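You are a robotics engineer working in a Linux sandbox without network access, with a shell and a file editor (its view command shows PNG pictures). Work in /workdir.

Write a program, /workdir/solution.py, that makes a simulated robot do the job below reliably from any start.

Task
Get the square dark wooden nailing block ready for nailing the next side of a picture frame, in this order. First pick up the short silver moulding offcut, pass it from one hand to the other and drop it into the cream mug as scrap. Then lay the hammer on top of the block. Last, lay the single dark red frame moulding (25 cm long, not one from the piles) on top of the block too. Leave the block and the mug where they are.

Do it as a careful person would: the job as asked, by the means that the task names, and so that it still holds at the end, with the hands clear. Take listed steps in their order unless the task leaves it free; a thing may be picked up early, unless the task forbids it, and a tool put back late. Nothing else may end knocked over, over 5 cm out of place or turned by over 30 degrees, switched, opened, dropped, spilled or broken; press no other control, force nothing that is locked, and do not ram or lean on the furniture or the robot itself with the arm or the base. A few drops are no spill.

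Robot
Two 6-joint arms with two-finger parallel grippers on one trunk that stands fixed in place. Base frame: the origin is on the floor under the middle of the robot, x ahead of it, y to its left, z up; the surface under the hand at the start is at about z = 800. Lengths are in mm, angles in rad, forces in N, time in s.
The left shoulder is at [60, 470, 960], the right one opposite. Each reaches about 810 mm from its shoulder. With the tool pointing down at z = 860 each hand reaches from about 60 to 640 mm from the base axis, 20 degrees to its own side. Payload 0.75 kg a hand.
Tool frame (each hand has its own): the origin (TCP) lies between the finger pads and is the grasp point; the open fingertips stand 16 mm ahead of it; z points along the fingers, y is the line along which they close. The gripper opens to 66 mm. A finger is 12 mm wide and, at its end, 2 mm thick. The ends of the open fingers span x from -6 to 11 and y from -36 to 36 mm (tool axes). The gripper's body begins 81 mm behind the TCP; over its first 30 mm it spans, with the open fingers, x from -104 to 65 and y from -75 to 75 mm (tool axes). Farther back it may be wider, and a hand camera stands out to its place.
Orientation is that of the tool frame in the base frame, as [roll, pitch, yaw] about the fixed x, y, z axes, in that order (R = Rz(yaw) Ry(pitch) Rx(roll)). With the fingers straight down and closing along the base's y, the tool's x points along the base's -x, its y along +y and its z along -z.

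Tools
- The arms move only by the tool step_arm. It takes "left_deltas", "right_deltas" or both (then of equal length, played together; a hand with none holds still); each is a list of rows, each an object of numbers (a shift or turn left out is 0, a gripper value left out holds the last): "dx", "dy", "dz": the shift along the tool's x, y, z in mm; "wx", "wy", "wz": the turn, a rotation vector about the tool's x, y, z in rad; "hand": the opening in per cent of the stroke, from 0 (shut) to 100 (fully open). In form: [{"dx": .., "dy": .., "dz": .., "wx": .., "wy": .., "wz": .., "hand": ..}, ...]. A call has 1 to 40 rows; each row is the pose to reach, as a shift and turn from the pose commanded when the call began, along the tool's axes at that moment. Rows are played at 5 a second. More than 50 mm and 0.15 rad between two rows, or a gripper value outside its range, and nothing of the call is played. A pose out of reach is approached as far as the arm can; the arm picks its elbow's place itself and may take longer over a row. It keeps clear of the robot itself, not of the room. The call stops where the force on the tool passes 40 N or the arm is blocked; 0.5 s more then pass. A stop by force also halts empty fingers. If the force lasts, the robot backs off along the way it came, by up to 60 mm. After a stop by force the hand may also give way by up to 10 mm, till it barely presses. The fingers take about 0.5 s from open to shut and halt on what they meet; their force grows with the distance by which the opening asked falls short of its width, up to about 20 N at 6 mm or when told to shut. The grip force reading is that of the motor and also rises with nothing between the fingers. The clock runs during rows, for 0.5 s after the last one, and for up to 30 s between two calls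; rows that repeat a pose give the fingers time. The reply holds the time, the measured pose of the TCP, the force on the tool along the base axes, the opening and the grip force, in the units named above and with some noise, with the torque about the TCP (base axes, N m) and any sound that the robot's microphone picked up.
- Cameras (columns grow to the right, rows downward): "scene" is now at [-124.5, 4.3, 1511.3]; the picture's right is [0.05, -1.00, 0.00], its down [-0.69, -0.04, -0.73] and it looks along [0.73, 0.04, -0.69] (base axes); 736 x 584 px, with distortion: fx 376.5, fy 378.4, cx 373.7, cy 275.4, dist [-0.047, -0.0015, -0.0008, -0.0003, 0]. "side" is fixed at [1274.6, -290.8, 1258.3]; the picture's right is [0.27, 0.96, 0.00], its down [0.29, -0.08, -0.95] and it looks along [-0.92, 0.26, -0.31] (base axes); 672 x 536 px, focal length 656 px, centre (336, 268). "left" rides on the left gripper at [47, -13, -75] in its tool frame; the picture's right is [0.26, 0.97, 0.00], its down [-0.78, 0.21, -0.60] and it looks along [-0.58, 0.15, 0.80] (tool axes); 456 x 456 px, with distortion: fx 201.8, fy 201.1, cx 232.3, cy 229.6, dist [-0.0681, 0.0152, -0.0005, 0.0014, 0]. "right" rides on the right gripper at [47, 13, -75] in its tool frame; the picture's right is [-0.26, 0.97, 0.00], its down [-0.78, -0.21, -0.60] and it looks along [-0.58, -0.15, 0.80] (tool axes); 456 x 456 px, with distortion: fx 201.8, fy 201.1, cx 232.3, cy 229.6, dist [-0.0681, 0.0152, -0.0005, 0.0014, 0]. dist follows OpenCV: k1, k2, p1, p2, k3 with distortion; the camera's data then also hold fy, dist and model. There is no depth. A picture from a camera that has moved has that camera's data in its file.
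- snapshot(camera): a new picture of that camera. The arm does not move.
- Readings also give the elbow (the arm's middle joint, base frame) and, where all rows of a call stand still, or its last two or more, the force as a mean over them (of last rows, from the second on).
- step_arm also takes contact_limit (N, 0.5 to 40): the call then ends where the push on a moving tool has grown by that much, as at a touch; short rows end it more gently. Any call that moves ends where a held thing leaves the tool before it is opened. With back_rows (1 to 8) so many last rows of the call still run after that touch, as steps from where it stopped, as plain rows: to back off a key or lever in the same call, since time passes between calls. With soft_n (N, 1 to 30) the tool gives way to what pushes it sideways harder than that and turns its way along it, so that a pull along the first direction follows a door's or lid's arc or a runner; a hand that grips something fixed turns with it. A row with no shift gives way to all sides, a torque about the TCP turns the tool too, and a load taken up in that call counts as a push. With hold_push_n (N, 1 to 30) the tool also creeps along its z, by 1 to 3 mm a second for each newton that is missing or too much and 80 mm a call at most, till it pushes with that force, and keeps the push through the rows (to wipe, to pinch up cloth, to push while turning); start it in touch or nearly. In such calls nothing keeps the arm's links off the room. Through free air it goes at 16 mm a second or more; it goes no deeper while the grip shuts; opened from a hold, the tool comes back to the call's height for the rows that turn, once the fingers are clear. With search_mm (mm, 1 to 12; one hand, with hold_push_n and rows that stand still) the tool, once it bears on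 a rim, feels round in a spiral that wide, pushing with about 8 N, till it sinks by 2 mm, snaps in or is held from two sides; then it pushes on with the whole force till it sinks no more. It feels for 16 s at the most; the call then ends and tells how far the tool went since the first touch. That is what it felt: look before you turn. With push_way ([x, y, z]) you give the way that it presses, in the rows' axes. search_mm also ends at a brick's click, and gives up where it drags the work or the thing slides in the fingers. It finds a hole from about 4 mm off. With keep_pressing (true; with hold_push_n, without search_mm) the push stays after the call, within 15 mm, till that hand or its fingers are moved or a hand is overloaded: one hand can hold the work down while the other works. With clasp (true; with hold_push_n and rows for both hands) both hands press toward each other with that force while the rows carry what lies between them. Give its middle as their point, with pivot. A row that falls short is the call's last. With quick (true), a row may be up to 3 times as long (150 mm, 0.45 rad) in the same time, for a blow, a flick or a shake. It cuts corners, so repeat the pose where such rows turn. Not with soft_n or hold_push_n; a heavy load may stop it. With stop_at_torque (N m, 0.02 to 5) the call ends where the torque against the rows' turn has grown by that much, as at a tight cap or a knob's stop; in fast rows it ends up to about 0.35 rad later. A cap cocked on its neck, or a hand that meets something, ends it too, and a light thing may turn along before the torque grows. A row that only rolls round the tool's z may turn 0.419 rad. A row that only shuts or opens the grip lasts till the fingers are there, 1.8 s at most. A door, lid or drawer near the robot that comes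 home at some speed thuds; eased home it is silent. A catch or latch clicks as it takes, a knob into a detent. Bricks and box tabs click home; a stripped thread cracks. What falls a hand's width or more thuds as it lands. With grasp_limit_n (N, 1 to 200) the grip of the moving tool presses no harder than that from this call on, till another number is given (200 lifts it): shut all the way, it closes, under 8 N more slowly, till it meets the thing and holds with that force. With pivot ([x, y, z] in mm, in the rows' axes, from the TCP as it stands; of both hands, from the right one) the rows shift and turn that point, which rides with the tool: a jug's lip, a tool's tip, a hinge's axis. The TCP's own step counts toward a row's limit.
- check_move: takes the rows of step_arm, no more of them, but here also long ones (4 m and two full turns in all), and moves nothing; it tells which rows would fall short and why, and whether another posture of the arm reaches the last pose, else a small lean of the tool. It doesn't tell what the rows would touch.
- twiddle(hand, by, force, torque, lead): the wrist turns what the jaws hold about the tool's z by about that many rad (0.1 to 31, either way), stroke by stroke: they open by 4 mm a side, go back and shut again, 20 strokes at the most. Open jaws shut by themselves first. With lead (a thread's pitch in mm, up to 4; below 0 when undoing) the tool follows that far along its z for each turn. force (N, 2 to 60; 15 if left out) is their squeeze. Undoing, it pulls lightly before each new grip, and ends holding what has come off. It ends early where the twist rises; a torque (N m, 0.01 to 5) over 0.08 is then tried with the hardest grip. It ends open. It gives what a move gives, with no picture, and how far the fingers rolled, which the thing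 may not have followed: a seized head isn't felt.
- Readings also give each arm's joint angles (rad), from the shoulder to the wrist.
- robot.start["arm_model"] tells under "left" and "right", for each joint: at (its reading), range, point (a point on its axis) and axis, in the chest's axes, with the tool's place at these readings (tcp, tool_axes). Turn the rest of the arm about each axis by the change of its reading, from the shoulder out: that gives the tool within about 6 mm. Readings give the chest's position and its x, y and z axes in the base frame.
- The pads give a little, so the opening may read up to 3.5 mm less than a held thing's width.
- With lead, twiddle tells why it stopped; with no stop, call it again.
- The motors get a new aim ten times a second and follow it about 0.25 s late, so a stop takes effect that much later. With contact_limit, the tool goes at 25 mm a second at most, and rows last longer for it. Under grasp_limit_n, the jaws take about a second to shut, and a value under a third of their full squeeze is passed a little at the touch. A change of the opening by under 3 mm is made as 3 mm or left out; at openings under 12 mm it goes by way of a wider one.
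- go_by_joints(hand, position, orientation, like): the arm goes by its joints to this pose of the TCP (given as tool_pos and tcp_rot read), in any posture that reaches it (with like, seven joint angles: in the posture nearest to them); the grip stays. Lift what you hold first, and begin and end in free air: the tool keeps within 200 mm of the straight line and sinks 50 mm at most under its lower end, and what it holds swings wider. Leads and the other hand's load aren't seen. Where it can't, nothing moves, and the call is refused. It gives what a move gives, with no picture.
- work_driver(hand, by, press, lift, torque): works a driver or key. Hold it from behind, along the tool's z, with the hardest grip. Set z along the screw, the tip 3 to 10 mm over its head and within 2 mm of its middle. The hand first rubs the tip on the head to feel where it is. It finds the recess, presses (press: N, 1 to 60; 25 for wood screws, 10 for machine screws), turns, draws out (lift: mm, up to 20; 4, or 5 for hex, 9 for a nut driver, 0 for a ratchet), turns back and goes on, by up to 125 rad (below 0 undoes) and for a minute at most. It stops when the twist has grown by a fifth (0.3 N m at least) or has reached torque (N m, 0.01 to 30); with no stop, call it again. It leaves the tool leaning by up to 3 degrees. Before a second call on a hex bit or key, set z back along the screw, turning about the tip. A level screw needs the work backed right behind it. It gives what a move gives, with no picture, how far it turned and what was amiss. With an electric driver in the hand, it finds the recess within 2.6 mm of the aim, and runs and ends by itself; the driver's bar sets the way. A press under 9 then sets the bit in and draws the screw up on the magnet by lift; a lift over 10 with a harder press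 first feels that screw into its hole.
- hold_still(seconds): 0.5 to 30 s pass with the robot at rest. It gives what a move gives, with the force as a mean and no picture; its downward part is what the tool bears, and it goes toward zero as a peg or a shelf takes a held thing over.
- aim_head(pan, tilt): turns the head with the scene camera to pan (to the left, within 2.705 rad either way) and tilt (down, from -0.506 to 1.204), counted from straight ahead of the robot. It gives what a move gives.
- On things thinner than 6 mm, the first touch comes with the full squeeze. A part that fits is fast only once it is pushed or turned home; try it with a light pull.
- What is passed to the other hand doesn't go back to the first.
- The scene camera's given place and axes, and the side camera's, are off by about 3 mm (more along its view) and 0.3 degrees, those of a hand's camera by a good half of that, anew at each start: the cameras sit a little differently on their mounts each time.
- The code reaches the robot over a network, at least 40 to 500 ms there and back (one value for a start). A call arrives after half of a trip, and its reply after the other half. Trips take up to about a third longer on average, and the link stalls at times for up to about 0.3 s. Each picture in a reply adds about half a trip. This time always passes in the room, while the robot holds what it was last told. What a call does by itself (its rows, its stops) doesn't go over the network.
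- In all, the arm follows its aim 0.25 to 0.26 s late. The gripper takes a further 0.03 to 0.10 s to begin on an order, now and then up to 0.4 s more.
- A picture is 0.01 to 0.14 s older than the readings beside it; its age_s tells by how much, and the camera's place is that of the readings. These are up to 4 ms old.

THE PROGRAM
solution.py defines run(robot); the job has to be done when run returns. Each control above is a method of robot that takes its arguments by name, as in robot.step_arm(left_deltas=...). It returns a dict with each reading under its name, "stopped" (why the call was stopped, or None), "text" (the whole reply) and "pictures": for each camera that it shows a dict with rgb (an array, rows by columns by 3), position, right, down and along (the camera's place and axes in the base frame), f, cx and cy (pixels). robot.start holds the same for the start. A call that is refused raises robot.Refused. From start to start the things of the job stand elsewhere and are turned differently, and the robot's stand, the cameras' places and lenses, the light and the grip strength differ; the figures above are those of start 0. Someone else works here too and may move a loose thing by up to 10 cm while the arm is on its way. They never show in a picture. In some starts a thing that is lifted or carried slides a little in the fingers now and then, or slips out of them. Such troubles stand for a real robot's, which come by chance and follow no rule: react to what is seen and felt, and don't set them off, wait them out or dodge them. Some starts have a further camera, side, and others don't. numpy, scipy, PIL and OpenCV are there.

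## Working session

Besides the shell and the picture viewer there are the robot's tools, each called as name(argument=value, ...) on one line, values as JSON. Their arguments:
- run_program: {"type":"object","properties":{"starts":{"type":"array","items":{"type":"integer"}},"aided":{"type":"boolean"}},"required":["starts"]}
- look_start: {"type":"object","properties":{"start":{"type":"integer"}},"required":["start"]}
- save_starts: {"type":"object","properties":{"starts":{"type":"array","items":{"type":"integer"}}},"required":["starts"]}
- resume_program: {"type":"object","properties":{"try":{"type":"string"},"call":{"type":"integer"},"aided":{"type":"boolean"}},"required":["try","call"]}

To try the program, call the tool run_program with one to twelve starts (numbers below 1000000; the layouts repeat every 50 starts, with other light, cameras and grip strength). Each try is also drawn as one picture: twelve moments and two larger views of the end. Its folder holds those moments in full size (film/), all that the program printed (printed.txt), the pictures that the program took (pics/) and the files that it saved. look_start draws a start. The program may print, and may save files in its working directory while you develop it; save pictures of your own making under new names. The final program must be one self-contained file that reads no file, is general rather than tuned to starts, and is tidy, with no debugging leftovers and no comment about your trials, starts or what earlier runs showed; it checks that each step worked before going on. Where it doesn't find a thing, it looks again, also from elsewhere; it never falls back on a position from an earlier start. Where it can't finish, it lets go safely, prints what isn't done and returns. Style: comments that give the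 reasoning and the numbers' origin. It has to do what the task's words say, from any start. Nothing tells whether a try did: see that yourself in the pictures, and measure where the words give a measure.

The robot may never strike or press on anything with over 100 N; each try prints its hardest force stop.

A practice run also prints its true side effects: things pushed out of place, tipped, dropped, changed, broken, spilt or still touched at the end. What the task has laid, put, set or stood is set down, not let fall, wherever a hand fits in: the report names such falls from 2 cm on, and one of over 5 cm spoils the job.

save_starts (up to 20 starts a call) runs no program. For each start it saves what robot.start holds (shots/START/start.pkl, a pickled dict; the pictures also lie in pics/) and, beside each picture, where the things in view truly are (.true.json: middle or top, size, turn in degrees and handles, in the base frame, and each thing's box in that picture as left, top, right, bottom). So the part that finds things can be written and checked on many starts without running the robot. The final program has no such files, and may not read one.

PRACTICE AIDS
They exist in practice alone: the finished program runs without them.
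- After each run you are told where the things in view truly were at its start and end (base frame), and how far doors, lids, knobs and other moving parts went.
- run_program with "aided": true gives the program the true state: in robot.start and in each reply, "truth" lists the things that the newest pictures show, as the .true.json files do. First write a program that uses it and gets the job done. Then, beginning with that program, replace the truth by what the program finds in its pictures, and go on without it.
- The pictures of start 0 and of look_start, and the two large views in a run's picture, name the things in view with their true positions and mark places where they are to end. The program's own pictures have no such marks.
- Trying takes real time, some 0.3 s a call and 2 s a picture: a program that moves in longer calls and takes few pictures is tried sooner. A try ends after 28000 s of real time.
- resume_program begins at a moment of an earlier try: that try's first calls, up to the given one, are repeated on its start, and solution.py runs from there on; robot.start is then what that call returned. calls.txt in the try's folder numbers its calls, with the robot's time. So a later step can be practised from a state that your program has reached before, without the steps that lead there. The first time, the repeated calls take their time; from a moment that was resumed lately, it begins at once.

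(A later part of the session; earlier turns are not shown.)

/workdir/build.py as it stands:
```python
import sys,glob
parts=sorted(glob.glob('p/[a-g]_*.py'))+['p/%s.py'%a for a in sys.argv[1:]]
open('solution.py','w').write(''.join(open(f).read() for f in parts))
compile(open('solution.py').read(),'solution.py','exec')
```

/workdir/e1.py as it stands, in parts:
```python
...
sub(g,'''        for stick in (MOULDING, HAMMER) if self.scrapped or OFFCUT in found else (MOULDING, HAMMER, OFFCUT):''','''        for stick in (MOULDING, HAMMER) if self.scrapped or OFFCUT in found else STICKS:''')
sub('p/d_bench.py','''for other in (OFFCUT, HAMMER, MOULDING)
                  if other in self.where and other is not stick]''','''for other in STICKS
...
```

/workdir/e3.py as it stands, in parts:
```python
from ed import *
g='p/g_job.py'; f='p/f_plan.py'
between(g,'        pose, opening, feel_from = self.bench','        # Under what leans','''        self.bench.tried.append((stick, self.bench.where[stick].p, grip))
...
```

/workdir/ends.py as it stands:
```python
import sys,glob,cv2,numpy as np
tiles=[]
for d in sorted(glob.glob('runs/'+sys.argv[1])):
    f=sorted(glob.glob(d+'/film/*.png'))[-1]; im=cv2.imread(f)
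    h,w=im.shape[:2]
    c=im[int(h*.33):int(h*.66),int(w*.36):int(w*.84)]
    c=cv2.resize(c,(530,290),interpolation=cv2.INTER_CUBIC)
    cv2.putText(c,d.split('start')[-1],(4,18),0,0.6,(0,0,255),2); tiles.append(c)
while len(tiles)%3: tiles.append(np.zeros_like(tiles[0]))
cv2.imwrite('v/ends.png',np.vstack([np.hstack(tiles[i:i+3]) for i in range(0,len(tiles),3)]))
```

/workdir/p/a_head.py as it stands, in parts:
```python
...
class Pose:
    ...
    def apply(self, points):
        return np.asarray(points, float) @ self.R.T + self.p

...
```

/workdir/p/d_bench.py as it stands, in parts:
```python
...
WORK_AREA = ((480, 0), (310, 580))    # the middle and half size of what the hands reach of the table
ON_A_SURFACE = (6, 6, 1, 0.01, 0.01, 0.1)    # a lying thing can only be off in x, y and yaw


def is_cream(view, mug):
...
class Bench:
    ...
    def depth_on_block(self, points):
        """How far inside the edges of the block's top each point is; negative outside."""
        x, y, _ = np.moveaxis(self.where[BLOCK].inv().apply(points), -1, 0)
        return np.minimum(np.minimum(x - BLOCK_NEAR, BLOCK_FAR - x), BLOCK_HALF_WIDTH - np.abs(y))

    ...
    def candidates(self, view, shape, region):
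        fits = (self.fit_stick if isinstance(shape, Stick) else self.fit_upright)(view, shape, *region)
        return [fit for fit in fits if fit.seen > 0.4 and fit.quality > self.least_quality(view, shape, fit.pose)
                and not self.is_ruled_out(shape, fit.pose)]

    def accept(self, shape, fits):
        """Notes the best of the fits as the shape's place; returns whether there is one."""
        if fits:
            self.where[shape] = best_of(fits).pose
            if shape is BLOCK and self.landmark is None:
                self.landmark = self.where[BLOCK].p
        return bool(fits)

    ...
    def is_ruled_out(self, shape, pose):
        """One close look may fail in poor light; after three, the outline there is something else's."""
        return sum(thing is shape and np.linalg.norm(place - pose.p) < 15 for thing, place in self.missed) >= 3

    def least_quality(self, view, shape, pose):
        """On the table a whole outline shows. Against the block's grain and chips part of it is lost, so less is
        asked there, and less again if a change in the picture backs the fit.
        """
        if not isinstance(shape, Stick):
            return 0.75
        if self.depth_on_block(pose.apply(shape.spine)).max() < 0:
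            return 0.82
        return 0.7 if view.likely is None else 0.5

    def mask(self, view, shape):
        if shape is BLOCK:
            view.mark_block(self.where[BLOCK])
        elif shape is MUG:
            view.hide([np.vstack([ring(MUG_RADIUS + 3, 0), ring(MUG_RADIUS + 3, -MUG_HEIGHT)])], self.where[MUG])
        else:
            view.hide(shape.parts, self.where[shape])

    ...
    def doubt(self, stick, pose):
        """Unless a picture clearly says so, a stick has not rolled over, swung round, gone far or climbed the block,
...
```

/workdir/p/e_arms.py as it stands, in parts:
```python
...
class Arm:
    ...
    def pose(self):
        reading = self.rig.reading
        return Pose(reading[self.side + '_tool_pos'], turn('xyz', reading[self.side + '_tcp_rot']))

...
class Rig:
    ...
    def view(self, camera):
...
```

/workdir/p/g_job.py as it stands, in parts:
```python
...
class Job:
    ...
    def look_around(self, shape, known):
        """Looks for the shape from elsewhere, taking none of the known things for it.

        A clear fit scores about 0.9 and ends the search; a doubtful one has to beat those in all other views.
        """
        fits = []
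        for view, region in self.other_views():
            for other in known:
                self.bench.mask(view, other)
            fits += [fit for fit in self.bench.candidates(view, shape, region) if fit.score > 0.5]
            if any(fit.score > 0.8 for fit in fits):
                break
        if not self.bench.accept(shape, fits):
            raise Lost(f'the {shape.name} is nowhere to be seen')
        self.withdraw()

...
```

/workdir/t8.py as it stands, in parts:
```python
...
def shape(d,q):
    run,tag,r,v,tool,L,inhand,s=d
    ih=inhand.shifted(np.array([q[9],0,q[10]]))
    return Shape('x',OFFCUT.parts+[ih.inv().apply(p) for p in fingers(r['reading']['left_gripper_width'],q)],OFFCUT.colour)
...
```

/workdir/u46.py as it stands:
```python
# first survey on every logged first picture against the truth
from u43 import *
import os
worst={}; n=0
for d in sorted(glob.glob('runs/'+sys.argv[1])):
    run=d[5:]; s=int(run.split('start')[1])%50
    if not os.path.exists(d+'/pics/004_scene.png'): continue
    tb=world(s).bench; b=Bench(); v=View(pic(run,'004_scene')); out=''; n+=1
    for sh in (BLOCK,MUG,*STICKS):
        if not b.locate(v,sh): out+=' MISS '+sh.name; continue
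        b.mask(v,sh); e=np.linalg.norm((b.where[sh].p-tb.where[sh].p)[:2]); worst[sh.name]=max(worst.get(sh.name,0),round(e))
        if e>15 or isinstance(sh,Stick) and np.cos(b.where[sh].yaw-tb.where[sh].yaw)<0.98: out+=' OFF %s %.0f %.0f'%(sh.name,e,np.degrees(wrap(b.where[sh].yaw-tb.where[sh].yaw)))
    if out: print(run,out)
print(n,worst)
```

```bash
cd /workdir && cat ed.py && python - <<'E'
s=open('p/d_bench.py').read()
a=s.index("        return [fit for fit in fits if fit.seen > 0.4 and fit.quality > self.least_quality")
b=s.index("    def accept(")
s=s[:a]+"        return [fit for fit in fits if self.is_credible(view, shape, fit)]\n\n"+s[b:]
a=s.index("    def least_quality(")
b=s.index("    def mask(self, view, shape)")
s=s[:a]+'''    def is_credible(self, view, shape, fit):
        """On the table a whole outline shows; glare may wash out one side, which is forgiven if nothing else is in
        doubt. Against the block's grain and chips more of it is lost, so less is asked there, and less again if a
        change in the picture backs the fit.
        """
        if fit.seen < 0.4 or self.is_ruled_out(shape, fit.pose):
            return False
        if shape not in self.where and fit.score < CLEAR_FIT:    # no earlier sighting backs it
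            return False
        if not isinstance(shape, Stick):
            return fit.quality > 0.75
        if self.depth_on_block(fit.pose.apply(shape.spine)).max() < 0:
            return fit.quality > 0.82 or fit.score > CLEAR_FIT + 0.08
        return fit.quality > (0.7 if view.likely is None else 0.5)

'''+s[b:]
s=s.replace("# a lying thing can only be off in x, y and yaw\n","# a lying thing can only be off in x, y and yaw\nCLEAR_FIT = 0.8    # a thing in plain view scores about 1, a chip that is taken for it about 0.6\n")
open('p/d_bench.py','w').write(s)
s=open('p/g_job.py').read()
s=s.replace("A clear fit scores about 0.9 and ends the search; a doubtful","A clear fit ends the search; a doubtful").replace("if any(fit.score > 0.8 for fit in fits):","if any(fit.score > CLEAR_FIT for fit in fits):")
open('p/g_job.py','w').write(s)
E
grep -n "least_quality" -r p u4[5-9].py u50.py; rm -rf v/ob; export OMP_NUM_THREADS=1 OPENBLAS_NUM_THREADS=1; (python u50.py '021_start57' & python u46.py '027*'; wait); head -30 u49.py; python build.py; cat p/z_resume.py
```

```text
def sub(f,a,b):
    s=open(f).read(); assert s.count(a)==1,(f,a[:60],s.count(a)); open(f,'w').write(s.replace(a,b))
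def between(f,a,b,new):
    s=open(f).read(); i=s.index(a); j=s.index(b,i); open(f,'w').write(s[:i]+new+s[j:])
12 fits 0 bad; slowest survey 11.5
9 {'block': 10, 'mug': 11, 'red moulding': 12, 'hammer': 14, 'silver offcut': 9}
from u47 import *
run='030_start137'
b=Bench()
for n in ('116_scene','155_scene','178_scene','201_scene','224_scene'):
    v=View(pic(run,n))
    for sh in (BLOCK,MUG,MOULDING): ok=b.locate(v,sh); b.mask(v,sh); print(sh.name,ok,b.where[sh].p.round(1),end='; ')
    F=sorted(b.fit_stick(v,HAMMER,*WORK_AREA),key=lambda f:-f.score); print('\n',n,[(f.pose.p.round().tolist(),round(f.quality,2),round(f.seen,2)) for f in F[:2]],b.locate(v,HAMMER))
    b.where[HAMMER]=flat([536,202,837],np.pi) if n=='116_scene' else flat([357,-461,810],np.pi)


MODEL = {'left': {'at': [0.87877, 0.1508, 0.00017, 1.30655, 0.00175, 1.69454, 0.87703], 'range': [[-3.05433, 3.05433], [-1.81514, 1.22173], [0.0, 0.0], [0.03491, 3.10669], [-3.05433, 3.05433], [-1.8326, 2.19911], [-3.05433, 3.05433]], 'point': [[60.0, 470.0, -48.1], [60.0, 470.0, 0.0], [60.0, 470.0, 0.0], [126.3, 390.0, 287.7], [253.1, 237.0, 310.3], [316.5, 160.5, 321.6], [315.7, 161.2, 216.9]], 'axis': [[0.0, 0.0, -1.0], [0.77, 0.6381, 0.0], [0.0, 0.0, 0.0], [0.77, 0.6381, 0.0], [-0.634, 0.765, -0.1133], [0.7701, 0.6379, -0.0017], [0.0078, -0.0067, 0.9999]], 'slides': [False, False, False, False, False, False, False], 'tcp': [315.0, 161.8, 121.9], 'tool_axes': [[-1.0, 0.0011, 0.007], [0.0012, 1.0, 0.0067], [-0.007, 0.0067, -1.0]]}, 'right': {'at': [1.05016, 0.25342, 0.0, 1.16571, 0.0, 1.73276, 1.04982], 'range': [[-3.05433, 3.05433], [-1.81514, 1.22173], [0.0, 0.0], [0.03491, 3.10669], [-3.05433, 3.05433], [-1.8326, 2.19911], [-3.05433, 3.05433]], 'point': [[60.0, -470.0, -48.0], [60.0, -470.0, 0.0], [60.0, -470.0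, 0.0], [126.1, -354.7, 275.5], [224.4, -183.2, 305.7], [273.6, -97.5, 320.8], [273.1, -98.4, 216.1]], 'axis': [[0.0, 0.0, 1.0], [-0.8675, 0.4975, 0.0], [0.0, 0.0, 0.0], [-0.8675, 0.4975, 0.0], [0.4918, 0.8575, 0.1511], [-0.8675, 0.4975, 0.0], [-0.0051, -0.009, -0.9999]], 'slides': [False, False, False, False, False, False, False], 'tcp': [272.7, -99.3, 121.1], 'tool_axes': [[-1.0, 0.0005, 0.0043], [0.0005, 1.0, -0.009], [-0.0043, -0.009, -1.0]]}}
def run(robot):
    robot.start.setdefault('arm_model', MODEL)
    r = robot.hold_still(seconds=0.5)
    for k, v in r.items(): robot.start.setdefault(k, v)
    Job.mug_has_changed = lambda j, v: True
    pull = Job.pull_closer
    def p(j, arm, stick, hold):
        print('pull from', j.bench.where[stick].p.round(), plan_drag(j.bench, arm, stick, hold).round(), hold.opening); pull(j, arm, stick, hold)
    Job.pull_closer = p
    pick = Job.pick
    def q(j, arm, stick, grip):
        c, r = arm.balls(grip.tool(stick, j.bench.where[stick]), 46)
        print('pick at', j.bench.where[stick].p.round(), np.degrees(grip[2:]).round(), 'mug gap', round((j.bench.gap_to_mug(c) - r).min())); pick(j, arm, stick, grip)
    Job.pick = q
    job = Job(robot); job.rig.reading = r
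    print(job.see_through(HAMMER))
```

```bash
cd /workdir && cp -r p old/p_031 && python build.py && grep -c "truth" solution.py; python -m pyflakes solution.py 2>&1 | head; awk 'length>120' solution.py | wc -l
```

```text
0
python3.13: No module named pyflakes
0
```

run_program(starts=[57,153,165,187,237,330,322,157,207,155,303,312])

```text
start 57: the program ran to its end; ended at 240 s after 116 calls; force stops 0; side effects: none; picture: runs/032_start57/film.png
truly, at the start (base frame, mm): silver moulding offcut middle [262.0, 330.0, 809.0], turned 77.0 degrees; mug middle [343.0, -222.0, 847.0], turned -6.0 degrees; hammer middle [541.0, -216.0, 810.0], turned -104.0 degrees; nailing block top [522.0, 100.0, 830.0], turned -91.0 degrees; twenty-five centimetre red frame moulding middle [504.0, 377.0, 809.0], turned 82.0 degrees; nailing block middle [530.0, 100.0, 818.0], turned -90.0 degrees
truly, at the end (base frame, mm): silver moulding offcut middle [320.0, -228.0, 838.0], turned 59.0 degrees; mug middle [343.0, -222.0, 847.0], turned -6.0 degrees; hammer middle [453.0, 26.0, 840.0], turned -154.0 degrees; nailing block top [522.0, 102.0, 830.0], turned -91.0 degrees; twenty-five centimetre red frame moulding middle [490.0, 159.0, 839.0], turned -165.0 degrees; drill speed switch middle [423.0, -487.0, 826.0], slid to 0.0 (shut 0.0, open 10.0); charcoal picture frame middle [294.0, -574.0, 827.0], turned -92.0 degrees; cordless drill middle [423.0, -560.0, 825.0], turned -3.0 degrees; black picture frame middle [292.0, -572.0, 809.0], turned -90.0 degrees; drill trigger middle [448.0, -558.0, 825.0], slid to -0.0 (shut 0.0, open 8.0); drill clutch ring middle [487.0, -518.0, 825.0], turned to -0.0 degrees (shut 0.0, open 288.0);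 rear battery catch middle [385.0, -649.0, 826.0], turned to -0.0 degrees (shut 0.0, open 10.0); drill battery middle [414.0, -649.0, 825.0], turned -3.0 degrees; drill chuck middle [520.0, -520.0, 824.0], turned to -0.0 degrees (shut 0.0, open 360.0); bronze water bottle middle [555.0, -742.0, 919.0], turned -90.0 degrees; black spacer strip middle [566.0, -621.0, 803.0], turned -161.0 degrees
truly, parts that move: drill speed switch slides from 0 (shut) to 10 (open) mm: 0 at the start, 0 to 0 on the way, 0 at the end; drill trigger slides from 0 (shut) to 8 (open) mm: -0 at the start, -0 to -0 on the way, -0 at the end; drill clutch ring turns from 0 (shut) to 288 (open) degrees: -0 at the start, -0 to -0 on the way, -0 at the end; rear battery catch turns from 0 (shut) to 10 (open) degrees: -0 at the start, -0 to -0 on the way, -0 at the end; drill chuck turns from 0 (shut) to 360 (open) degrees: -0 at the start, -0 to -0 on the way, -0 at the end; red mini drawer slides from 0 (shut) to 88 (open) mm: 0 at the start, 0 to 0 on the way, 0 at the end; blue mini drawer slides from 0 (shut) to 88 (open) mm: -0 at the start, -0 to -0 on the way, -0 at the end; green mini drawer slides from 0 (shut) to 88 (open) mm: -0 at the start, -0 to -0 on the way, -0 at the end
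Done.

start 153: the program ran to its end; ended at 359 s after 189 calls; force stops 0; side effects: none; picture: runs/032_start153/film.png
truly, at the start (base frame, mm): silver moulding offcut middle [390.0, 416.0, 809.0], turned 159.0 degrees; mug middle [352.0, -217.0, 847.0], turned -159.0 degrees; hammer middle [653.0, -238.0, 810.0], turned -78.0 degrees; nailing block top [522.0, 50.0, 830.0], turned -91.0 degrees; twenty-five centimetre red frame moulding middle [397.0, 239.0, 809.0], turned 13.0 degrees; nailing block middle [530.0, 50.0, 818.0], turned -90.0 degrees
truly, at the end (base frame, mm): silver moulding offcut middle [360.0, -205.0, 837.0], turned -20.0 degrees; mug middle [352.0, -217.0, 847.0], turned -158.0 degrees; hammer middle [465.0, -10.0, 840.0], turned -159.0 degrees; nailing block top [522.0, 52.0, 830.0], turned -91.0 degrees; twenty-five centimetre red frame moulding middle [485.0, 113.0, 839.0], turned 17.0 degrees; drill speed switch middle [423.0, -537.0, 826.0], slid to 0.0 (shut 0.0, open 10.0); cordless drill middle [423.0, -610.0, 825.0], turned -3.0 degrees; charcoal picture frame middle [294.0, -624.0, 827.0], turned -92.0 degrees; drill trigger middle [448.0, -608.0, 825.0], slid to -0.0 (shut 0.0, open 8.0); black picture frame middle [292.0, -622.0, 809.0], turned -90.0 degrees; drill clutch ring middle [487.0, -568.0, 825.0], turned to -0.0 degrees (shut 0.0, open 288.0); drill chuck middle [520.0, -570.0, 824.0], turned to -0.0 degrees (shut 0.0, open 360.0); rear battery catch middle [385.0, -699.0, 826.0], turned to -0.0 degrees (shut 0.0, open 10.0); drill battery middle [414.0, -699.0, 825.0], turned -3.0 degrees; black spacer strip middle [566.0, -671.0, 803.0], turned -161.0 degrees; black spacer strip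 middle [581.0, -655.0, 803.0], turned -161.0 degrees
truly, parts that move: drill speed switch slides from 0 (shut) to 10 (open) mm: 0 at the start, 0 to 0 on the way, 0 at the end; drill trigger slides from 0 (shut) to 8 (open) mm: -0 at the start, -0 to -0 on the way, -0 at the end; drill clutch ring turns from 0 (shut) to 288 (open) degrees: -0 at the start, -0 to -0 on the way, -0 at the end; drill chuck turns from 0 (shut) to 360 (open) degrees: -0 at the start, -0 to -0 on the way, -0 at the end; rear battery catch turns from 0 (shut) to 10 (open) degrees: -0 at the start, -0 to -0 on the way, -0 at the end; blue mini drawer slides from 0 (shut) to 88 (open) mm: -0 at the start, -0 to -0 on the way, -0 at the end; red mini drawer slides from 0 (shut) to 88 (open) mm: 0 at the start, 0 to 0 on the way, 0 at the end; front clamp screw turns from 0 (shut) to 1440 (open) degrees: 0 at the start, 0 to 0 on the way, 0 at the end
Setback: the silver offcut slipped in the left hand.
Setback: the hammer has been moved.
Setback: the hammer slipped in the right hand.
Done.

start 165: the program ran to its end; ended at 320 s after 151 calls; force stops 0; side effects: none; picture: runs/032_start165/film.png
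truly, at the start (base frame, mm): silver moulding offcut middle [276.0, 420.0, 809.0], turned -159.0 degrees; mug middle [314.0, -361.0, 847.0], turned -73.0 degrees; hammer middle [653.0, -170.0, 810.0], turned -84.0 degrees; nailing block top [522.0, 100.0, 830.0], turned -91.0 degrees; twenty-five centimetre red frame moulding middle [393.0, 372.0, 809.0], turned -77.0 degrees; nailing block middle [530.0, 100.0, 818.0], turned -90.0 degrees
truly, at the end (base frame, mm): silver moulding offcut middle [303.0, -352.0, 838.0], turned 51.0 degrees; mug middle [314.0, -361.0, 847.0], turned -73.0 degrees; hammer middle [525.0, 69.0, 844.0], turned 11.0 degrees; nailing block top [521.0, 97.0, 830.0], turned -91.0 degrees; twenty-five centimetre red frame moulding middle [490.0, 157.0, 839.0], turned 9.0 degrees; drill speed switch middle [423.0, -487.0, 826.0], slid to 0.0 (shut 0.0, open 10.0); charcoal picture frame middle [294.0, -574.0, 827.0], turned -92.0 degrees; cordless drill middle [423.0, -560.0, 825.0], turned -3.0 degrees; black picture frame middle [292.0, -572.0, 809.0], turned -90.0 degrees; drill trigger middle [448.0, -558.0, 825.0], slid to -0.0 (shut 0.0, open 8.0); drill clutch ring middle [487.0, -518.0, 825.0], turned to -0.0 degrees (shut 0.0, open 288.0); rear battery catch middle [385.0, -649.0, 826.0], turned to -0.0 degrees (shut 0.0, open 10.0); drill chuck middle [520.0, -520.0, 824.0], turned to -0.0 degrees (shut 0.0, open 360.0); drill battery middle [414.0, -649.0, 825.0], turned -3.0 degrees; black spacer strip middle [566.0, -621.0, 803.0], turned -161.0 degrees; bronze water bottle middle [555.0, -742.0, 919.0], turned -90.0 degrees
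truly, parts that move: drill speed switch slides from 0 (shut) to 10 (open) mm: 0 at the start, 0 to 0 on the way, 0 at the end; drill trigger slides from 0 (shut) to 8 (open) mm: -0 at the start, -0 to -0 on the way, -0 at the end; drill clutch ring turns from 0 (shut) to 288 (open) degrees: -0 at the start, -0 to -0 on the way, -0 at the end; rear battery catch turns from 0 (shut) to 10 (open) degrees: -0 at the start, -0 to -0 on the way, -0 at the end; drill chuck turns from 0 (shut) to 360 (open) degrees: -0 at the start, -0 to -0 on the way, -0 at the end; red mini drawer slides from 0 (shut) to 88 (open) mm: 0 at the start, 0 to 0 on the way, 0 at the end; green mini drawer slides from 0 (shut) to 88 (open) mm: -0 at the start, -0 to -0 on the way, -0 at the end
Done.

start 187: the program ran to its end; ended at 269 s after 141 calls; force stops 2, the hardest at 40 N; side effects: none; picture: runs/032_start187/film.png
truly, at the start (base frame, mm): silver moulding offcut middle [373.0, 480.0, 809.0], turned 126.0 degrees; mug middle [433.0, -196.0, 847.0], turned 175.0 degrees; hammer middle [686.0, -232.0, 810.0], turned -29.0 degrees; nailing block top [522.0, 100.0, 830.0], turned -91.0 degrees; twenty-five centimetre red frame moulding middle [593.0, 311.0, 809.0], turned 177.0 degrees; nailing block middle [530.0, 100.0, 818.0], turned -90.0 degrees
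truly, at the end (base frame, mm): silver moulding offcut middle [443.0, -191.0, 838.0], turned -38.0 degrees; mug middle [433.0, -196.0, 847.0], turned 175.0 degrees; hammer middle [534.0, 75.0, 844.0], turned 14.0 degrees; nailing block top [522.0, 100.0, 830.0], turned -91.0 degrees; twenty-five centimetre red frame moulding middle [488.0, 153.0, 839.0], turned -173.0 degrees; drill speed switch middle [423.0, -487.0, 826.0], slid to 0.0 (shut 0.0, open 10.0); charcoal picture frame middle [294.0, -574.0, 827.0], turned -92.0 degrees; cordless drill middle [423.0, -560.0, 825.0], turned -3.0 degrees; black picture frame middle [292.0, -572.0, 809.0], turned -90.0 degrees; drill trigger middle [448.0, -558.0, 825.0], slid to -0.0 (shut 0.0, open 8.0); drill clutch ring middle [487.0, -518.0, 825.0], turned to -0.0 degrees (shut 0.0, open 288.0); rear battery catch middle [385.0, -649.0, 826.0], turned to -0.0 degrees (shut 0.0, open 10.0); drill battery middle [414.0, -649.0, 825.0], turned -3.0 degrees; drill chuck middle [520.0, -520.0, 824.0], turned to -0.0 degrees (shut 0.0, open 360.0); bronze water bottle middle [555.0, -742.0, 919.0], turned -90.0 degrees; black spacer strip middle [566.0, -621.0, 803.0], turned -161.0 degrees
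truly, parts that move: drill speed switch slides from 0 (shut) to 10 (open) mm: 0 at the start, 0 to 0 on the way, 0 at the end; drill trigger slides from 0 (shut) to 8 (open) mm: -0 at the start, -0 to -0 on the way, -0 at the end; drill clutch ring turns from 0 (shut) to 288 (open) degrees: -0 at the start, -0 to -0 on the way, -0 at the end; rear battery catch turns from 0 (shut) to 10 (open) degrees: -0 at the start, -0 to -0 on the way, -0 at the end; drill chuck turns from 0 (shut) to 360 (open) degrees: -0 at the start, -0 to -0 on the way, -0 at the end; front clamp screw turns from 0 (shut) to 1440 (open) degrees: 0 at the start, 0 to 0 on the way, 0 at the end; blue mini drawer slides from 0 (shut) to 88 (open) mm: -0 at the start, -0 to -0 on the way, -0 at the end; front clamp jaw slides from 0 (shut) to 12 (open) mm: 0 at the start, 0 to 0 on the way, 0 at the end
Done.

start 237: the program ran to its end; ended at 259 s after 136 calls; force stops 0; side effects: none; picture: runs/032_start237/film.png
truly, at the start (base frame, mm): silver moulding offcut middle [373.0, 480.0, 809.0], turned 126.0 degrees; mug middle [433.0, -196.0, 847.0], turned 175.0 degrees; hammer middle [686.0, -232.0, 810.0], turned -29.0 degrees; nailing block top [522.0, 100.0, 830.0], turned -91.0 degrees; twenty-five centimetre red frame moulding middle [593.0, 311.0, 809.0], turned 177.0 degrees; nailing block middle [530.0, 100.0, 818.0], turned -90.0 degrees; drill speed switch middle [423.0, -487.0, 826.0], slid to 0.0 (shut 0.0, open 10.0)
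truly, at the end (base frame, mm): silver moulding offcut middle [448.0, -188.0, 838.0], turned -69.0 degrees; mug middle [433.0, -195.0, 847.0], turned 175.0 degrees; hammer middle [536.0, 73.0, 844.0], turned 15.0 degrees; nailing block top [523.0, 100.0, 830.0], turned -91.0 degrees; twenty-five centimetre red frame moulding middle [493.0, 142.0, 839.0], turned -172.0 degrees; drill speed switch middle [423.0, -487.0, 826.0], slid to 0.0 (shut 0.0, open 10.0); charcoal picture frame middle [294.0, -574.0, 827.0], turned -92.0 degrees; cordless drill middle [423.0, -560.0, 825.0], turned -3.0 degrees; black picture frame middle [292.0, -572.0, 809.0], turned -90.0 degrees; drill trigger middle [448.0, -557.0, 825.0], slid to -0.0 (shut 0.0, open 8.0); drill clutch ring middle [487.0, -518.0, 825.0], turned to -0.0 degrees (shut 0.0, open 288.0); rear battery catch middle [386.0, -649.0, 826.0], turned to -0.0 degrees (shut 0.0, open 10.0); drill battery middle [414.0, -649.0, 825.0], turned -3.0 degrees; drill chuck middle [520.0, -520.0, 824.0], turned to -0.0 degrees (shut 0.0, open 360.0); bronze water bottle middle [555.0, -742.0, 919.0], turned -90.0 degrees; black spacer strip middle [566.0, -620.0, 803.0], turned -161.0 degrees
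truly, parts that move: drill speed switch slides from 0 (shut) to 10 (open) mm: 0 at the start, 0 to 0 on the way, 0 at the end; drill trigger slides from 0 (shut) to 8 (open) mm: -0 at the start, -0 to -0 on the way, -0 at the end; drill clutch ring turns from 0 (shut) to 288 (open) degrees: -0 at the start, -0 to -0 on the way, -0 at the end; rear battery catch turns from 0 (shut) to 10 (open) degrees: -0 at the start, -0 to -0 on the way, -0 at the end; drill chuck turns from 0 (shut) to 360 (open) degrees: -0 at the start, -0 to -0 on the way, -0 at the end; front clamp screw turns from 0 (shut) to 1440 (open) degrees: 0 at the start, 0 to 0 on the way, 0 at the end; blue mini drawer slides from 0 (shut) to 88 (open) mm: -0 at the start, -0 to -0 on the way, -0 at the end; green mini drawer slides from 0 (shut) to 88 (open) mm: -0 at the start, -0 to -0 on the way, -0 at the end
Setback: the silver offcut is not where it was seen.
Done.

start 330: the program ran to its end; ended at 286 s after 156 calls; force stops 0; side effects: none; picture: runs/032_start330/film.png
truly, at the start (base frame, mm): silver moulding offcut middle [356.0, 434.0, 809.0], turned 158.0 degrees; mug middle [334.0, -356.0, 847.0], turned -88.0 degrees; hammer middle [583.0, -209.0, 810.0], turned -88.0 degrees; nailing block top [522.0, 50.0, 830.0], turned -91.0 degrees; twenty-five centimetre red frame moulding middle [370.0, 155.0, 809.0], turned -87.0 degrees; nailing block middle [530.0, 50.0, 818.0], turned -90.0 degrees
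truly, at the end (base frame, mm): silver moulding offcut middle [326.0, -331.0, 858.0], turned 99.0 degrees; mug middle [334.0, -350.0, 847.0], turned -86.0 degrees; hammer middle [497.0, -11.0, 840.0], turned -159.0 degrees; nailing block top [524.0, 48.0, 830.0], turned -91.0 degrees; twenty-five centimetre red frame moulding middle [503.0, 118.0, 839.0], turned 12.0 degrees; drill speed switch middle [423.0, -537.0, 826.0], slid to 0.0 (shut 0.0, open 10.0); cordless drill middle [423.0, -610.0, 825.0], turned -3.0 degrees; charcoal picture frame middle [294.0, -624.0, 827.0], turned -92.0 degrees; drill trigger middle [448.0, -607.0, 825.0], slid to -0.0 (shut 0.0, open 8.0); black picture frame middle [292.0, -622.0, 809.0], turned -90.0 degrees; drill clutch ring middle [487.0, -568.0, 825.0], turned to -0.0 degrees (shut 0.0, open 288.0); drill chuck middle [520.0, -570.0, 824.0], turned to -0.0 degrees (shut 0.0, open 360.0); rear battery catch middle [386.0, -699.0, 826.0], turned to -0.0 degrees (shut 0.0, open 10.0); drill battery middle [414.0, -699.0, 825.0], turned -3.0 degrees; black spacer strip middle [566.0, -670.0, 803.0], turned -161.0 degrees; black spacer strip middle [582.0, -655.0, 803.0], turned -161.0 degrees
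truly, parts that move: drill speed switch slides from 0 (shut) to 10 (open) mm: 0 at the start, 0 to 0 on the way, 0 at the end; drill trigger slides from 0 (shut) to 8 (open) mm: -0 at the start, -0 to -0 on the way, -0 at the end; drill clutch ring turns from 0 (shut) to 288 (open) degrees: -0 at the start, -0 to -0 on the way, -0 at the end; drill chuck turns from 0 (shut) to 360 (open) degrees: -0 at the start, -0 to -0 on the way, -0 at the end; rear battery catch turns from 0 (shut) to 10 (open) degrees: -0 at the start, -0 to -0 on the way, -0 at the end; front clamp screw turns from 0 (shut) to 1440 (open) degrees: 0 at the start, 0 to 0 on the way, 0 at the end; blue mini drawer slides from 0 (shut) to 88 (open) mm: -0 at the start, -0 to -0 on the way, -0 at the end; front clamp jaw slides from 0 (shut) to 12 (open) mm: 0 at the start, 0 to 0 on the way, 0 at the end
Done.

start 322: the program ran to its end; ended at 312 s after 155 calls; force stops 0; side effects: none; picture: runs/032_start322/film.png
truly, at the start (base frame, mm): silver moulding offcut middle [241.0, 329.0, 809.0], turned -106.0 degrees; mug middle [275.0, -172.0, 847.0], turned 50.0 degrees; hammer middle [524.0, -279.0, 810.0], turned -72.0 degrees; nailing block top [522.0, 50.0, 830.0], turned -91.0 degrees; twenty-five centimetre red frame moulding middle [472.0, 197.0, 809.0], turned -8.0 degrees; nailing block middle [530.0, 50.0, 818.0], turned -90.0 degrees
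truly, at the end (base frame, mm): silver moulding offcut middle [267.0, -176.0, 837.0], turned 71.0 degrees; mug middle [275.0, -172.0, 847.0], turned 50.0 degrees; hammer middle [523.0, 20.0, 842.0], turned 14.0 degrees; nailing block top [522.0, 50.0, 830.0], turned -91.0 degrees; twenty-five centimetre red frame moulding middle [479.0, 102.0, 839.0], turned 9.0 degrees; drill speed switch middle [423.0, -537.0, 826.0], slid to 0.0 (shut 0.0, open 10.0); cordless drill middle [423.0, -610.0, 825.0], turned -3.0 degrees; charcoal picture frame middle [294.0, -624.0, 827.0], turned -92.0 degrees; drill trigger middle [448.0, -607.0, 825.0], slid to -0.0 (shut 0.0, open 8.0); black picture frame middle [292.0, -622.0, 809.0], turned -90.0 degrees; drill clutch ring middle [487.0, -568.0, 825.0], turned to -0.0 degrees (shut 0.0, open 288.0); drill chuck middle [520.0, -570.0, 824.0], turned to -0.0 degrees (shut 0.0, open 360.0); rear battery catch middle [386.0, -699.0, 826.0], turned to -0.0 degrees (shut 0.0, open 10.0); drill battery middle [414.0, -699.0, 825.0], turned -3.0 degrees; black spacer strip middle [566.0, -670.0, 803.0], turned -161.0 degrees; black spacer strip middle [582.0, -655.0, 803.0], turned -161.0 degrees
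truly, parts that move: drill speed switch slides from 0 (shut) to 10 (open) mm: 0 at the start, 0 to 0 on the way, 0 at the end; drill trigger slides from 0 (shut) to 8 (open) mm: -0 at the start, -0 to -0 on the way, -0 at the end; drill clutch ring turns from 0 (shut) to 288 (open) degrees: -0 at the start, -0 to -0 on the way, -0 at the end; drill chuck turns from 0 (shut) to 360 (open) degrees: -0 at the start, -0 to -0 on the way, -0 at the end; rear battery catch turns from 0 (shut) to 10 (open) degrees: -0 at the start, -0 to -0 on the way, -0 at the end; front clamp screw turns from 0 (shut) to 1440 (open) degrees: 0 at the start, 0 to 0 on the way, 0 at the end; red mini drawer slides from 0 (shut) to 88 (open) mm: 0 at the start, 0 to 0 on the way, 0 at the end; blue mini drawer slides from 0 (shut) to 88 (open) mm: -0 at the start, -0 to -0 on the way, -0 at the end
Setback: the silver offcut has been moved.
Done.

start 157: the program ran to its end; ended at 259 s after 136 calls; force stops 0; side effects: none; picture: runs/032_start157/film.png
truly, at the start (base frame, mm): silver moulding offcut middle [262.0, 330.0, 809.0], turned 77.0 degrees; mug middle [343.0, -222.0, 847.0], turned -6.0 degrees; hammer middle [541.0, -216.0, 810.0], turned -104.0 degrees; nailing block top [522.0, 100.0, 830.0], turned -91.0 degrees; twenty-five centimetre red frame moulding middle [504.0, 377.0, 809.0], turned 82.0 degrees; nailing block middle [530.0, 100.0, 818.0], turned -90.0 degrees
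truly, at the end (base frame, mm): silver moulding offcut middle [321.0, -230.0, 837.0], turned 74.0 degrees; mug middle [343.0, -222.0, 847.0], turned -6.0 degrees; hammer middle [452.0, 34.0, 840.0], turned -158.0 degrees; nailing block top [522.0, 101.0, 830.0], turned -91.0 degrees; twenty-five centimetre red frame moulding middle [488.0, 152.0, 839.0], turned -165.0 degrees; drill speed switch middle [423.0, -487.0, 826.0], slid to 0.0 (shut 0.0, open 10.0); charcoal picture frame middle [294.0, -574.0, 827.0], turned -92.0 degrees; cordless drill middle [423.0, -560.0, 825.0], turned -3.0 degrees; black picture frame middle [292.0, -572.0, 809.0], turned -90.0 degrees; drill trigger middle [448.0, -558.0, 825.0], slid to -0.0 (shut 0.0, open 8.0); drill clutch ring middle [487.0, -518.0, 825.0], turned to -0.0 degrees (shut 0.0, open 288.0); rear battery catch middle [385.0, -649.0, 826.0], turned to -0.0 degrees (shut 0.0, open 10.0); drill battery middle [414.0, -649.0, 825.0], turned -3.0 degrees; drill chuck middle [520.0, -520.0, 824.0], turned to -0.0 degrees (shut 0.0, open 360.0); bronze water bottle middle [555.0, -742.0, 919.0], turned -90.0 degrees; black spacer strip middle [566.0, -621.0, 803.0], turned -161.0 degrees
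truly, parts that move: drill speed switch slides from 0 (shut) to 10 (open) mm: 0 at the start, 0 to 0 on the way, 0 at the end; drill trigger slides from 0 (shut) to 8 (open) mm: -0 at the start, -0 to -0 on the way, -0 at the end; drill clutch ring turns from 0 (shut) to 288 (open) degrees: -0 at the start, -0 to -0 on the way, -0 at the end; rear battery catch turns from 0 (shut) to 10 (open) degrees: -0 at the start, -0 to -0 on the way, -0 at the end; drill chuck turns from 0 (shut) to 360 (open) degrees: -0 at the start, -0 to -0 on the way, -0 at the end; red mini drawer slides from 0 (shut) to 88 (open) mm: 0 at the start, 0 to 0 on the way, 0 at the end; blue mini drawer slides from 0 (shut) to 88 (open) mm: -0 at the start, -0 to -0 on the way, -0 at the end; green mini drawer slides from 0 (shut) to 88 (open) mm: -0 at the start, -0 to -0 on the way, -0 at the end
Setback: the silver offcut has been moved.
Done.

start 207: the program ran to its end; ended at 215 s after 118 calls; force stops 0; side effects: none; picture: runs/032_start207/film.png
truly, at the start (base frame, mm): silver moulding offcut middle [262.0, 330.0, 809.0], turned 77.0 degrees; mug middle [343.0, -222.0, 847.0], turned -6.0 degrees; hammer middle [541.0, -216.0, 810.0], turned -104.0 degrees; nailing block top [522.0, 100.0, 830.0], turned -91.0 degrees; twenty-five centimetre red frame moulding middle [504.0, 377.0, 809.0], turned 83.0 degrees; nailing block middle [530.0, 100.0, 818.0], turned -90.0 degrees
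truly, at the end (base frame, mm): silver moulding offcut middle [321.0, -229.0, 838.0], turned 66.0 degrees; mug middle [343.0, -222.0, 847.0], turned -6.0 degrees; hammer middle [442.0, 33.0, 840.0], turned -158.0 degrees; nailing block top [521.0, 102.0, 830.0], turned -91.0 degrees; twenty-five centimetre red frame moulding middle [485.0, 155.0, 839.0], turned -164.0 degrees; drill speed switch middle [423.0, -487.0, 826.0], slid to 0.0 (shut 0.0, open 10.0); charcoal picture frame middle [294.0, -574.0, 827.0], turned -92.0 degrees; cordless drill middle [423.0, -560.0, 825.0], turned -3.0 degrees; black picture frame middle [292.0, -572.0, 809.0], turned -90.0 degrees; drill trigger middle [448.0, -557.0, 825.0], slid to -0.0 (shut 0.0, open 8.0); drill clutch ring middle [487.0, -518.0, 825.0], turned to -0.0 degrees (shut 0.0, open 288.0); rear battery catch middle [386.0, -649.0, 826.0], turned to -0.0 degrees (shut 0.0, open 10.0); drill battery middle [414.0, -649.0, 825.0], turned -3.0 degrees; drill chuck middle [520.0, -520.0, 824.0], turned to -0.0 degrees (shut 0.0, open 360.0); bronze water bottle middle [555.0, -742.0, 919.0], turned -90.0 degrees; black spacer strip middle [566.0, -620.0, 803.0], turned -161.0 degrees
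truly, parts that move: drill speed switch slides from 0 (shut) to 10 (open) mm: 0 at the start, 0 to 0 on the way, 0 at the end; drill trigger slides from 0 (shut) to 8 (open) mm: -0 at the start, -0 to -0 on the way, -0 at the end; drill clutch ring turns from 0 (shut) to 288 (open) degrees: -0 at the start, -0 to -0 on the way, -0 at the end; rear battery catch turns from 0 (shut) to 10 (open) degrees: -0 at the start, -0 to -0 on the way, -0 at the end; drill chuck turns from 0 (shut) to 360 (open) degrees: -0 at the start, -0 to -0 on the way, -0 at the end; red mini drawer slides from 0 (shut) to 88 (open) mm: 0 at the start, 0 to 0 on the way, 0 at the end; blue mini drawer slides from 0 (shut) to 88 (open) mm: -0 at the start, -0 to -0 on the way, -0 at the end; green mini drawer slides from 0 (shut) to 88 (open) mm: -0 at the start, -0 to -0 on the way, -0 at the end
Done.

start 155: the program ran to its end; ended at 222 s after 125 calls; force stops 0; side effects: none; picture: runs/032_start155/film.png
truly, at the start (base frame, mm): silver moulding offcut middle [345.0, 208.0, 809.0], turned 137.0 degrees; mug middle [342.0, -281.0, 847.0], turned -81.0 degrees; hammer middle [638.0, -229.0, 810.0], turned 20.0 degrees; nailing block top [572.0, 50.0, 830.0], turned -91.0 degrees; twenty-five centimetre red frame moulding middle [480.0, 333.0, 809.0], turned -115.0 degrees; nailing block middle [580.0, 50.0, 818.0], turned -90.0 degrees
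truly, at the end (base frame, mm): silver moulding offcut middle [332.0, -256.0, 838.0], turned -43.0 degrees; mug middle [342.0, -281.0, 847.0], turned -81.0 degrees; hammer middle [568.0, 23.0, 840.0], turned 14.0 degrees; nailing block top [571.0, 52.0, 830.0], turned -91.0 degrees; twenty-five centimetre red frame moulding middle [535.0, 98.0, 839.0], turned -173.0 degrees; charcoal picture frame middle [344.0, -624.0, 827.0], turned -92.0 degrees; drill speed switch middle [473.0, -537.0, 826.0], slid to 0.0 (shut 0.0, open 10.0); black picture frame middle [342.0, -622.0, 809.0], turned -90.0 degrees; cordless drill middle [473.0, -610.0, 825.0], turned -3.0 degrees; drill trigger middle [498.0, -607.0, 825.0], slid to -0.0 (shut 0.0, open 8.0); drill clutch ring middle [537.0, -568.0, 825.0], turned to -0.0 degrees (shut 0.0, open 288.0); rear battery catch middle [436.0, -699.0, 826.0], turned to -0.0 degrees (shut 0.0, open 10.0); drill chuck middle [570.0, -570.0, 824.0], turned to -0.0 degrees (shut 0.0, open 360.0); drill battery middle [464.0, -699.0, 825.0], turned -3.0 degrees; black spacer strip middle [616.0, -670.0, 803.0], turned -161.0 degrees
truly, parts that move: drill speed switch slides from 0 (shut) to 10 (open) mm: 0 at the start, 0 to 0 on the way, 0 at the end; drill trigger slides from 0 (shut) to 8 (open) mm: -0 at the start, -0 to -0 on the way, -0 at the end; drill clutch ring turns from 0 (shut) to 288 (open) degrees: -0 at the start, -0 to -0 on the way, -0 at the end; rear battery catch turns from 0 (shut) to 10 (open) degrees: -0 at the start, -0 to -0 on the way, -0 at the end; drill chuck turns from 0 (shut) to 360 (open) degrees: -0 at the start, -0 to -0 on the way, -0 at the end; front clamp screw turns from 0 (shut) to 1440 (open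) degrees: 0 at the start, 0 to 0 on the way, 0 at the end; blue mini drawer slides from 0 (shut) to 88 (open) mm: -0 at the start, -0 to -0 on the way, -0 at the end; red mini drawer slides from 0 (shut) to 88 (open) mm: 0 at the start, 0 to 0 on the way, 0 at the end
Setback: the silver offcut has been moved.
Done.

start 303: the program ran to its end; ended at 265 s after 141 calls; force stops 0; side effects: none; picture: runs/032_start303/film.png
truly, at the start (base frame, mm): silver moulding offcut middle [390.0, 416.0, 809.0], turned 159.0 degrees; mug middle [352.0, -217.0, 847.0], turned -159.0 degrees; hammer middle [653.0, -238.0, 810.0], turned -78.0 degrees; nailing block top [522.0, 50.0, 830.0], turned -91.0 degrees; twenty-five centimetre red frame moulding middle [397.0, 239.0, 809.0], turned 13.0 degrees; nailing block middle [530.0, 50.0, 818.0], turned -90.0 degrees
truly, at the end (base frame, mm): silver moulding offcut middle [365.0, -220.0, 837.0], turned 76.0 degrees; mug middle [352.0, -217.0, 847.0], turned -158.0 degrees; hammer middle [487.0, 6.0, 840.0], turned -164.0 degrees; nailing block top [522.0, 54.0, 830.0], turned -91.0 degrees; twenty-five centimetre red frame moulding middle [481.0, 105.0, 839.0], turned 17.0 degrees; drill speed switch middle [423.0, -537.0, 826.0], slid to 0.0 (shut 0.0, open 10.0); cordless drill middle [423.0, -610.0, 825.0], turned -3.0 degrees; charcoal picture frame middle [294.0, -624.0, 827.0], turned -92.0 degrees; drill trigger middle [448.0, -607.0, 825.0], slid to -0.0 (shut 0.0, open 8.0); black picture frame middle [292.0, -622.0, 809.0], turned -90.0 degrees; drill clutch ring middle [487.0, -568.0, 825.0], turned to -0.0 degrees (shut 0.0, open 288.0); drill chuck middle [520.0, -570.0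, 824.0], turned to -0.0 degrees (shut 0.0, open 360.0); rear battery catch middle [386.0, -699.0, 826.0], turned to -0.0 degrees (shut 0.0, open 10.0); drill battery middle [414.0, -699.0, 825.0], turned -3.0 degrees; black spacer strip middle [566.0, -670.0, 803.0], turned -161.0 degrees; black spacer strip middle [582.0, -655.0, 803.0], turned -161.0 degrees
truly, parts that move: drill speed switch slides from 0 (shut) to 10 (open) mm: 0 at the start, 0 to 0 on the way, 0 at the end; drill trigger slides from 0 (shut) to 8 (open) mm: -0 at the start, -0 to -0 on the way, -0 at the end; drill clutch ring turns from 0 (shut) to 288 (open) degrees: -0 at the start, -0 to -0 on the way, -0 at the end; drill chuck turns from 0 (shut) to 360 (open) degrees: -0 at the start, -0 to -0 on the way, -0 at the end; rear battery catch turns from 0 (shut) to 10 (open) degrees: -0 at the start, -0 to -0 on the way, -0 at the end; blue mini drawer slides from 0 (shut) to 88 (open) mm: -0 at the start, -0 to -0 on the way, -0 at the end; red mini drawer slides from 0 (shut) to 88 (open) mm: 0 at the start, 0 to 0 on the way, 0 at the end; front clamp screw turns from 0 (shut) to 1440 (open) degrees: 0 at the start, 0 to 0 on the way, 0 at the end
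Done.

start 312: the program ran to its end; ended at 218 s after 127 calls; force stops 0; side effects: none; picture: runs/032_start312/film.png
truly, at the start (base frame, mm): silver moulding offcut middle [327.0, 353.0, 809.0], turned 60.0 degrees; mug middle [359.0, -271.0, 847.0], turned 18.0 degrees; hammer middle [596.0, -302.0, 810.0], turned -131.0 degrees; nailing block top [572.0, 50.0, 830.0], turned -91.0 degrees; twenty-five centimetre red frame moulding middle [565.0, 328.0, 809.0], turned 35.0 degrees; nailing block middle [580.0, 50.0, 818.0], turned -90.0 degrees
truly, at the end (base frame, mm): silver moulding offcut middle [351.0, -282.0, 837.0], turned -39.0 degrees; mug middle [359.0, -271.0, 847.0], turned 18.0 degrees; hammer middle [518.0, -26.0, 840.0], turned -159.0 degrees; nailing block top [572.0, 50.0, 830.0], turned -91.0 degrees; twenty-five centimetre red frame moulding middle [546.0, 91.0, 839.0], turned 13.0 degrees; charcoal picture frame middle [344.0, -624.0, 827.0], turned -92.0 degrees; drill speed switch middle [473.0, -537.0, 826.0], slid to 0.0 (shut 0.0, open 10.0); black picture frame middle [342.0, -622.0, 809.0], turned -90.0 degrees; cordless drill middle [473.0, -610.0, 825.0], turned -3.0 degrees; drill trigger middle [498.0, -608.0, 825.0], slid to -0.0 (shut 0.0, open 8.0); drill clutch ring middle [537.0, -568.0, 825.0], turned to -0.0 degrees (shut 0.0, open 288.0); rear battery catch middle [435.0, -699.0, 826.0], turned to -0.0 degrees (shut 0.0, open 10.0); drill chuck middle [570.0, -570.0, 824.0], turned to -0.0 degrees (shut 0.0, open 360.0); drill battery middle [464.0, -699.0, 825.0], turned -3.0 degrees; front battery catch middle [492.0, -702.0, 825.0], turned to -0.0 degrees (shut 0.0, open 10.0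); black spacer strip middle [616.0, -671.0, 803.0], turned -161.0 degrees
truly, parts that move: drill speed switch slides from 0 (shut) to 10 (open) mm: 0 at the start, 0 to 0 on the way, 0 at the end; drill trigger slides from 0 (shut) to 8 (open) mm: -0 at the start, -0 to -0 on the way, -0 at the end; drill clutch ring turns from 0 (shut) to 288 (open) degrees: -0 at the start, -0 to -0 on the way, -0 at the end; rear battery catch turns from 0 (shut) to 10 (open) degrees: -0 at the start, -0 to -0 on the way, -0 at the end; drill chuck turns from 0 (shut) to 360 (open) degrees: -0 at the start, -0 to -0 on the way, -0 at the end; front battery catch turns from 0 (shut) to 10 (open) degrees: -0 at the start, -0 to -0 on the way, -0 at the end; front clamp screw turns from 0 (shut) to 1440 (open) degrees: 0 at the start, 0 to 0 on the way, 0 at the end; blue mini drawer slides from 0 (shut) to 88 (open) mm: -0 at the start, -0 to -0 on the way, -0 at the end
Done.
```

```bash
cd /workdir && python ends.py '032*'; grep -n -i -E "stop|force" runs/032_start187/calls.txt | head; head -5 runs/032_start187/calls.txt; ls runs/032_start330/pics | grep png | tr '\n' ' '; cat pm.py; cat calls.py | head -30
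```

```text
1 4.0 s step_arm
2 5.4 s aim_head
3 5.7 s snapshot
4 25.6 s step_arm
5 25.9 s snapshot
000_left.png 000_right.png 000_scene.png 000_side.png 004_scene.png 007_left.png 009_left.png 012_left.png 014_left.png 028_right.png 035_right.png 041_right.png 052_right.png 056_right.png 059_right.png 063_right.png 089_scene.png 092_right.png 094_right.png 100_right.png 110_scene.png 129_scene.png 132_left.png 134_left.png 151_scene.png 154_left.png 156_left.png 158_left.png 160_left.png 168_scene.png 183_scene.png import sys,cv2,numpy as np
d='runs/'+sys.argv[1]+'/pics/'; cols=int(sys.argv[2]); t=[]
for n in sys.argv[3:]:
    im=cv2.imread(d+n+'.png')
    if 'scene' in n: h,w=im.shape[:2]; im=im[int(h*.25):int(h*.70),int(w*.38):int(w*.74)]
    im=cv2.resize(im,(330,330),interpolation=cv2.INTER_AREA if 'scene' not in n else cv2.INTER_CUBIC); cv2.putText(im,n,(4,18),0,0.6,(0,0,255),2); t.append(im)
while len(t)%cols: t.append(np.zeros_like(t[0]))
cv2.imwrite('v/m.png',np.vstack([np.hstack(t[i:i+cols]) for i in range(0,len(t),cols)]))
import pickle,sys,numpy as np
L=pickle.load(open(f'runs/{sys.argv[1]}/log.pkl','rb')); a=int(sys.argv[2]); b=int(sys.argv[3]); side=sys.argv[4] if len(sys.argv)>4 else None
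n=0
for name,tag,k,r in L:
    if name=='print':
        if a<=n<=b: print('      #',r[:200])
        continue
    if name!='start': n+=1
    if not a<=n<=b: continue
    if name=='snapshot': print(n,'snap',tag,k['camera']); continue
    for s in ('left','right'):
        if s+'_deltas' in k and (side is None or s[0]==side):
            print(n,s[0],'t',r['t'],'rows',len(k[s+'_deltas']),r[s+'_tool_pos'],'F',r[s+'_wrist_force'],'w',r[s+'_gripper_width'],r[s+'_gripper_force'],(r['stopped'] or '')[:70], [l for l in r['text'].split('\n') if 'sound' in l or 'thud' in l])
```

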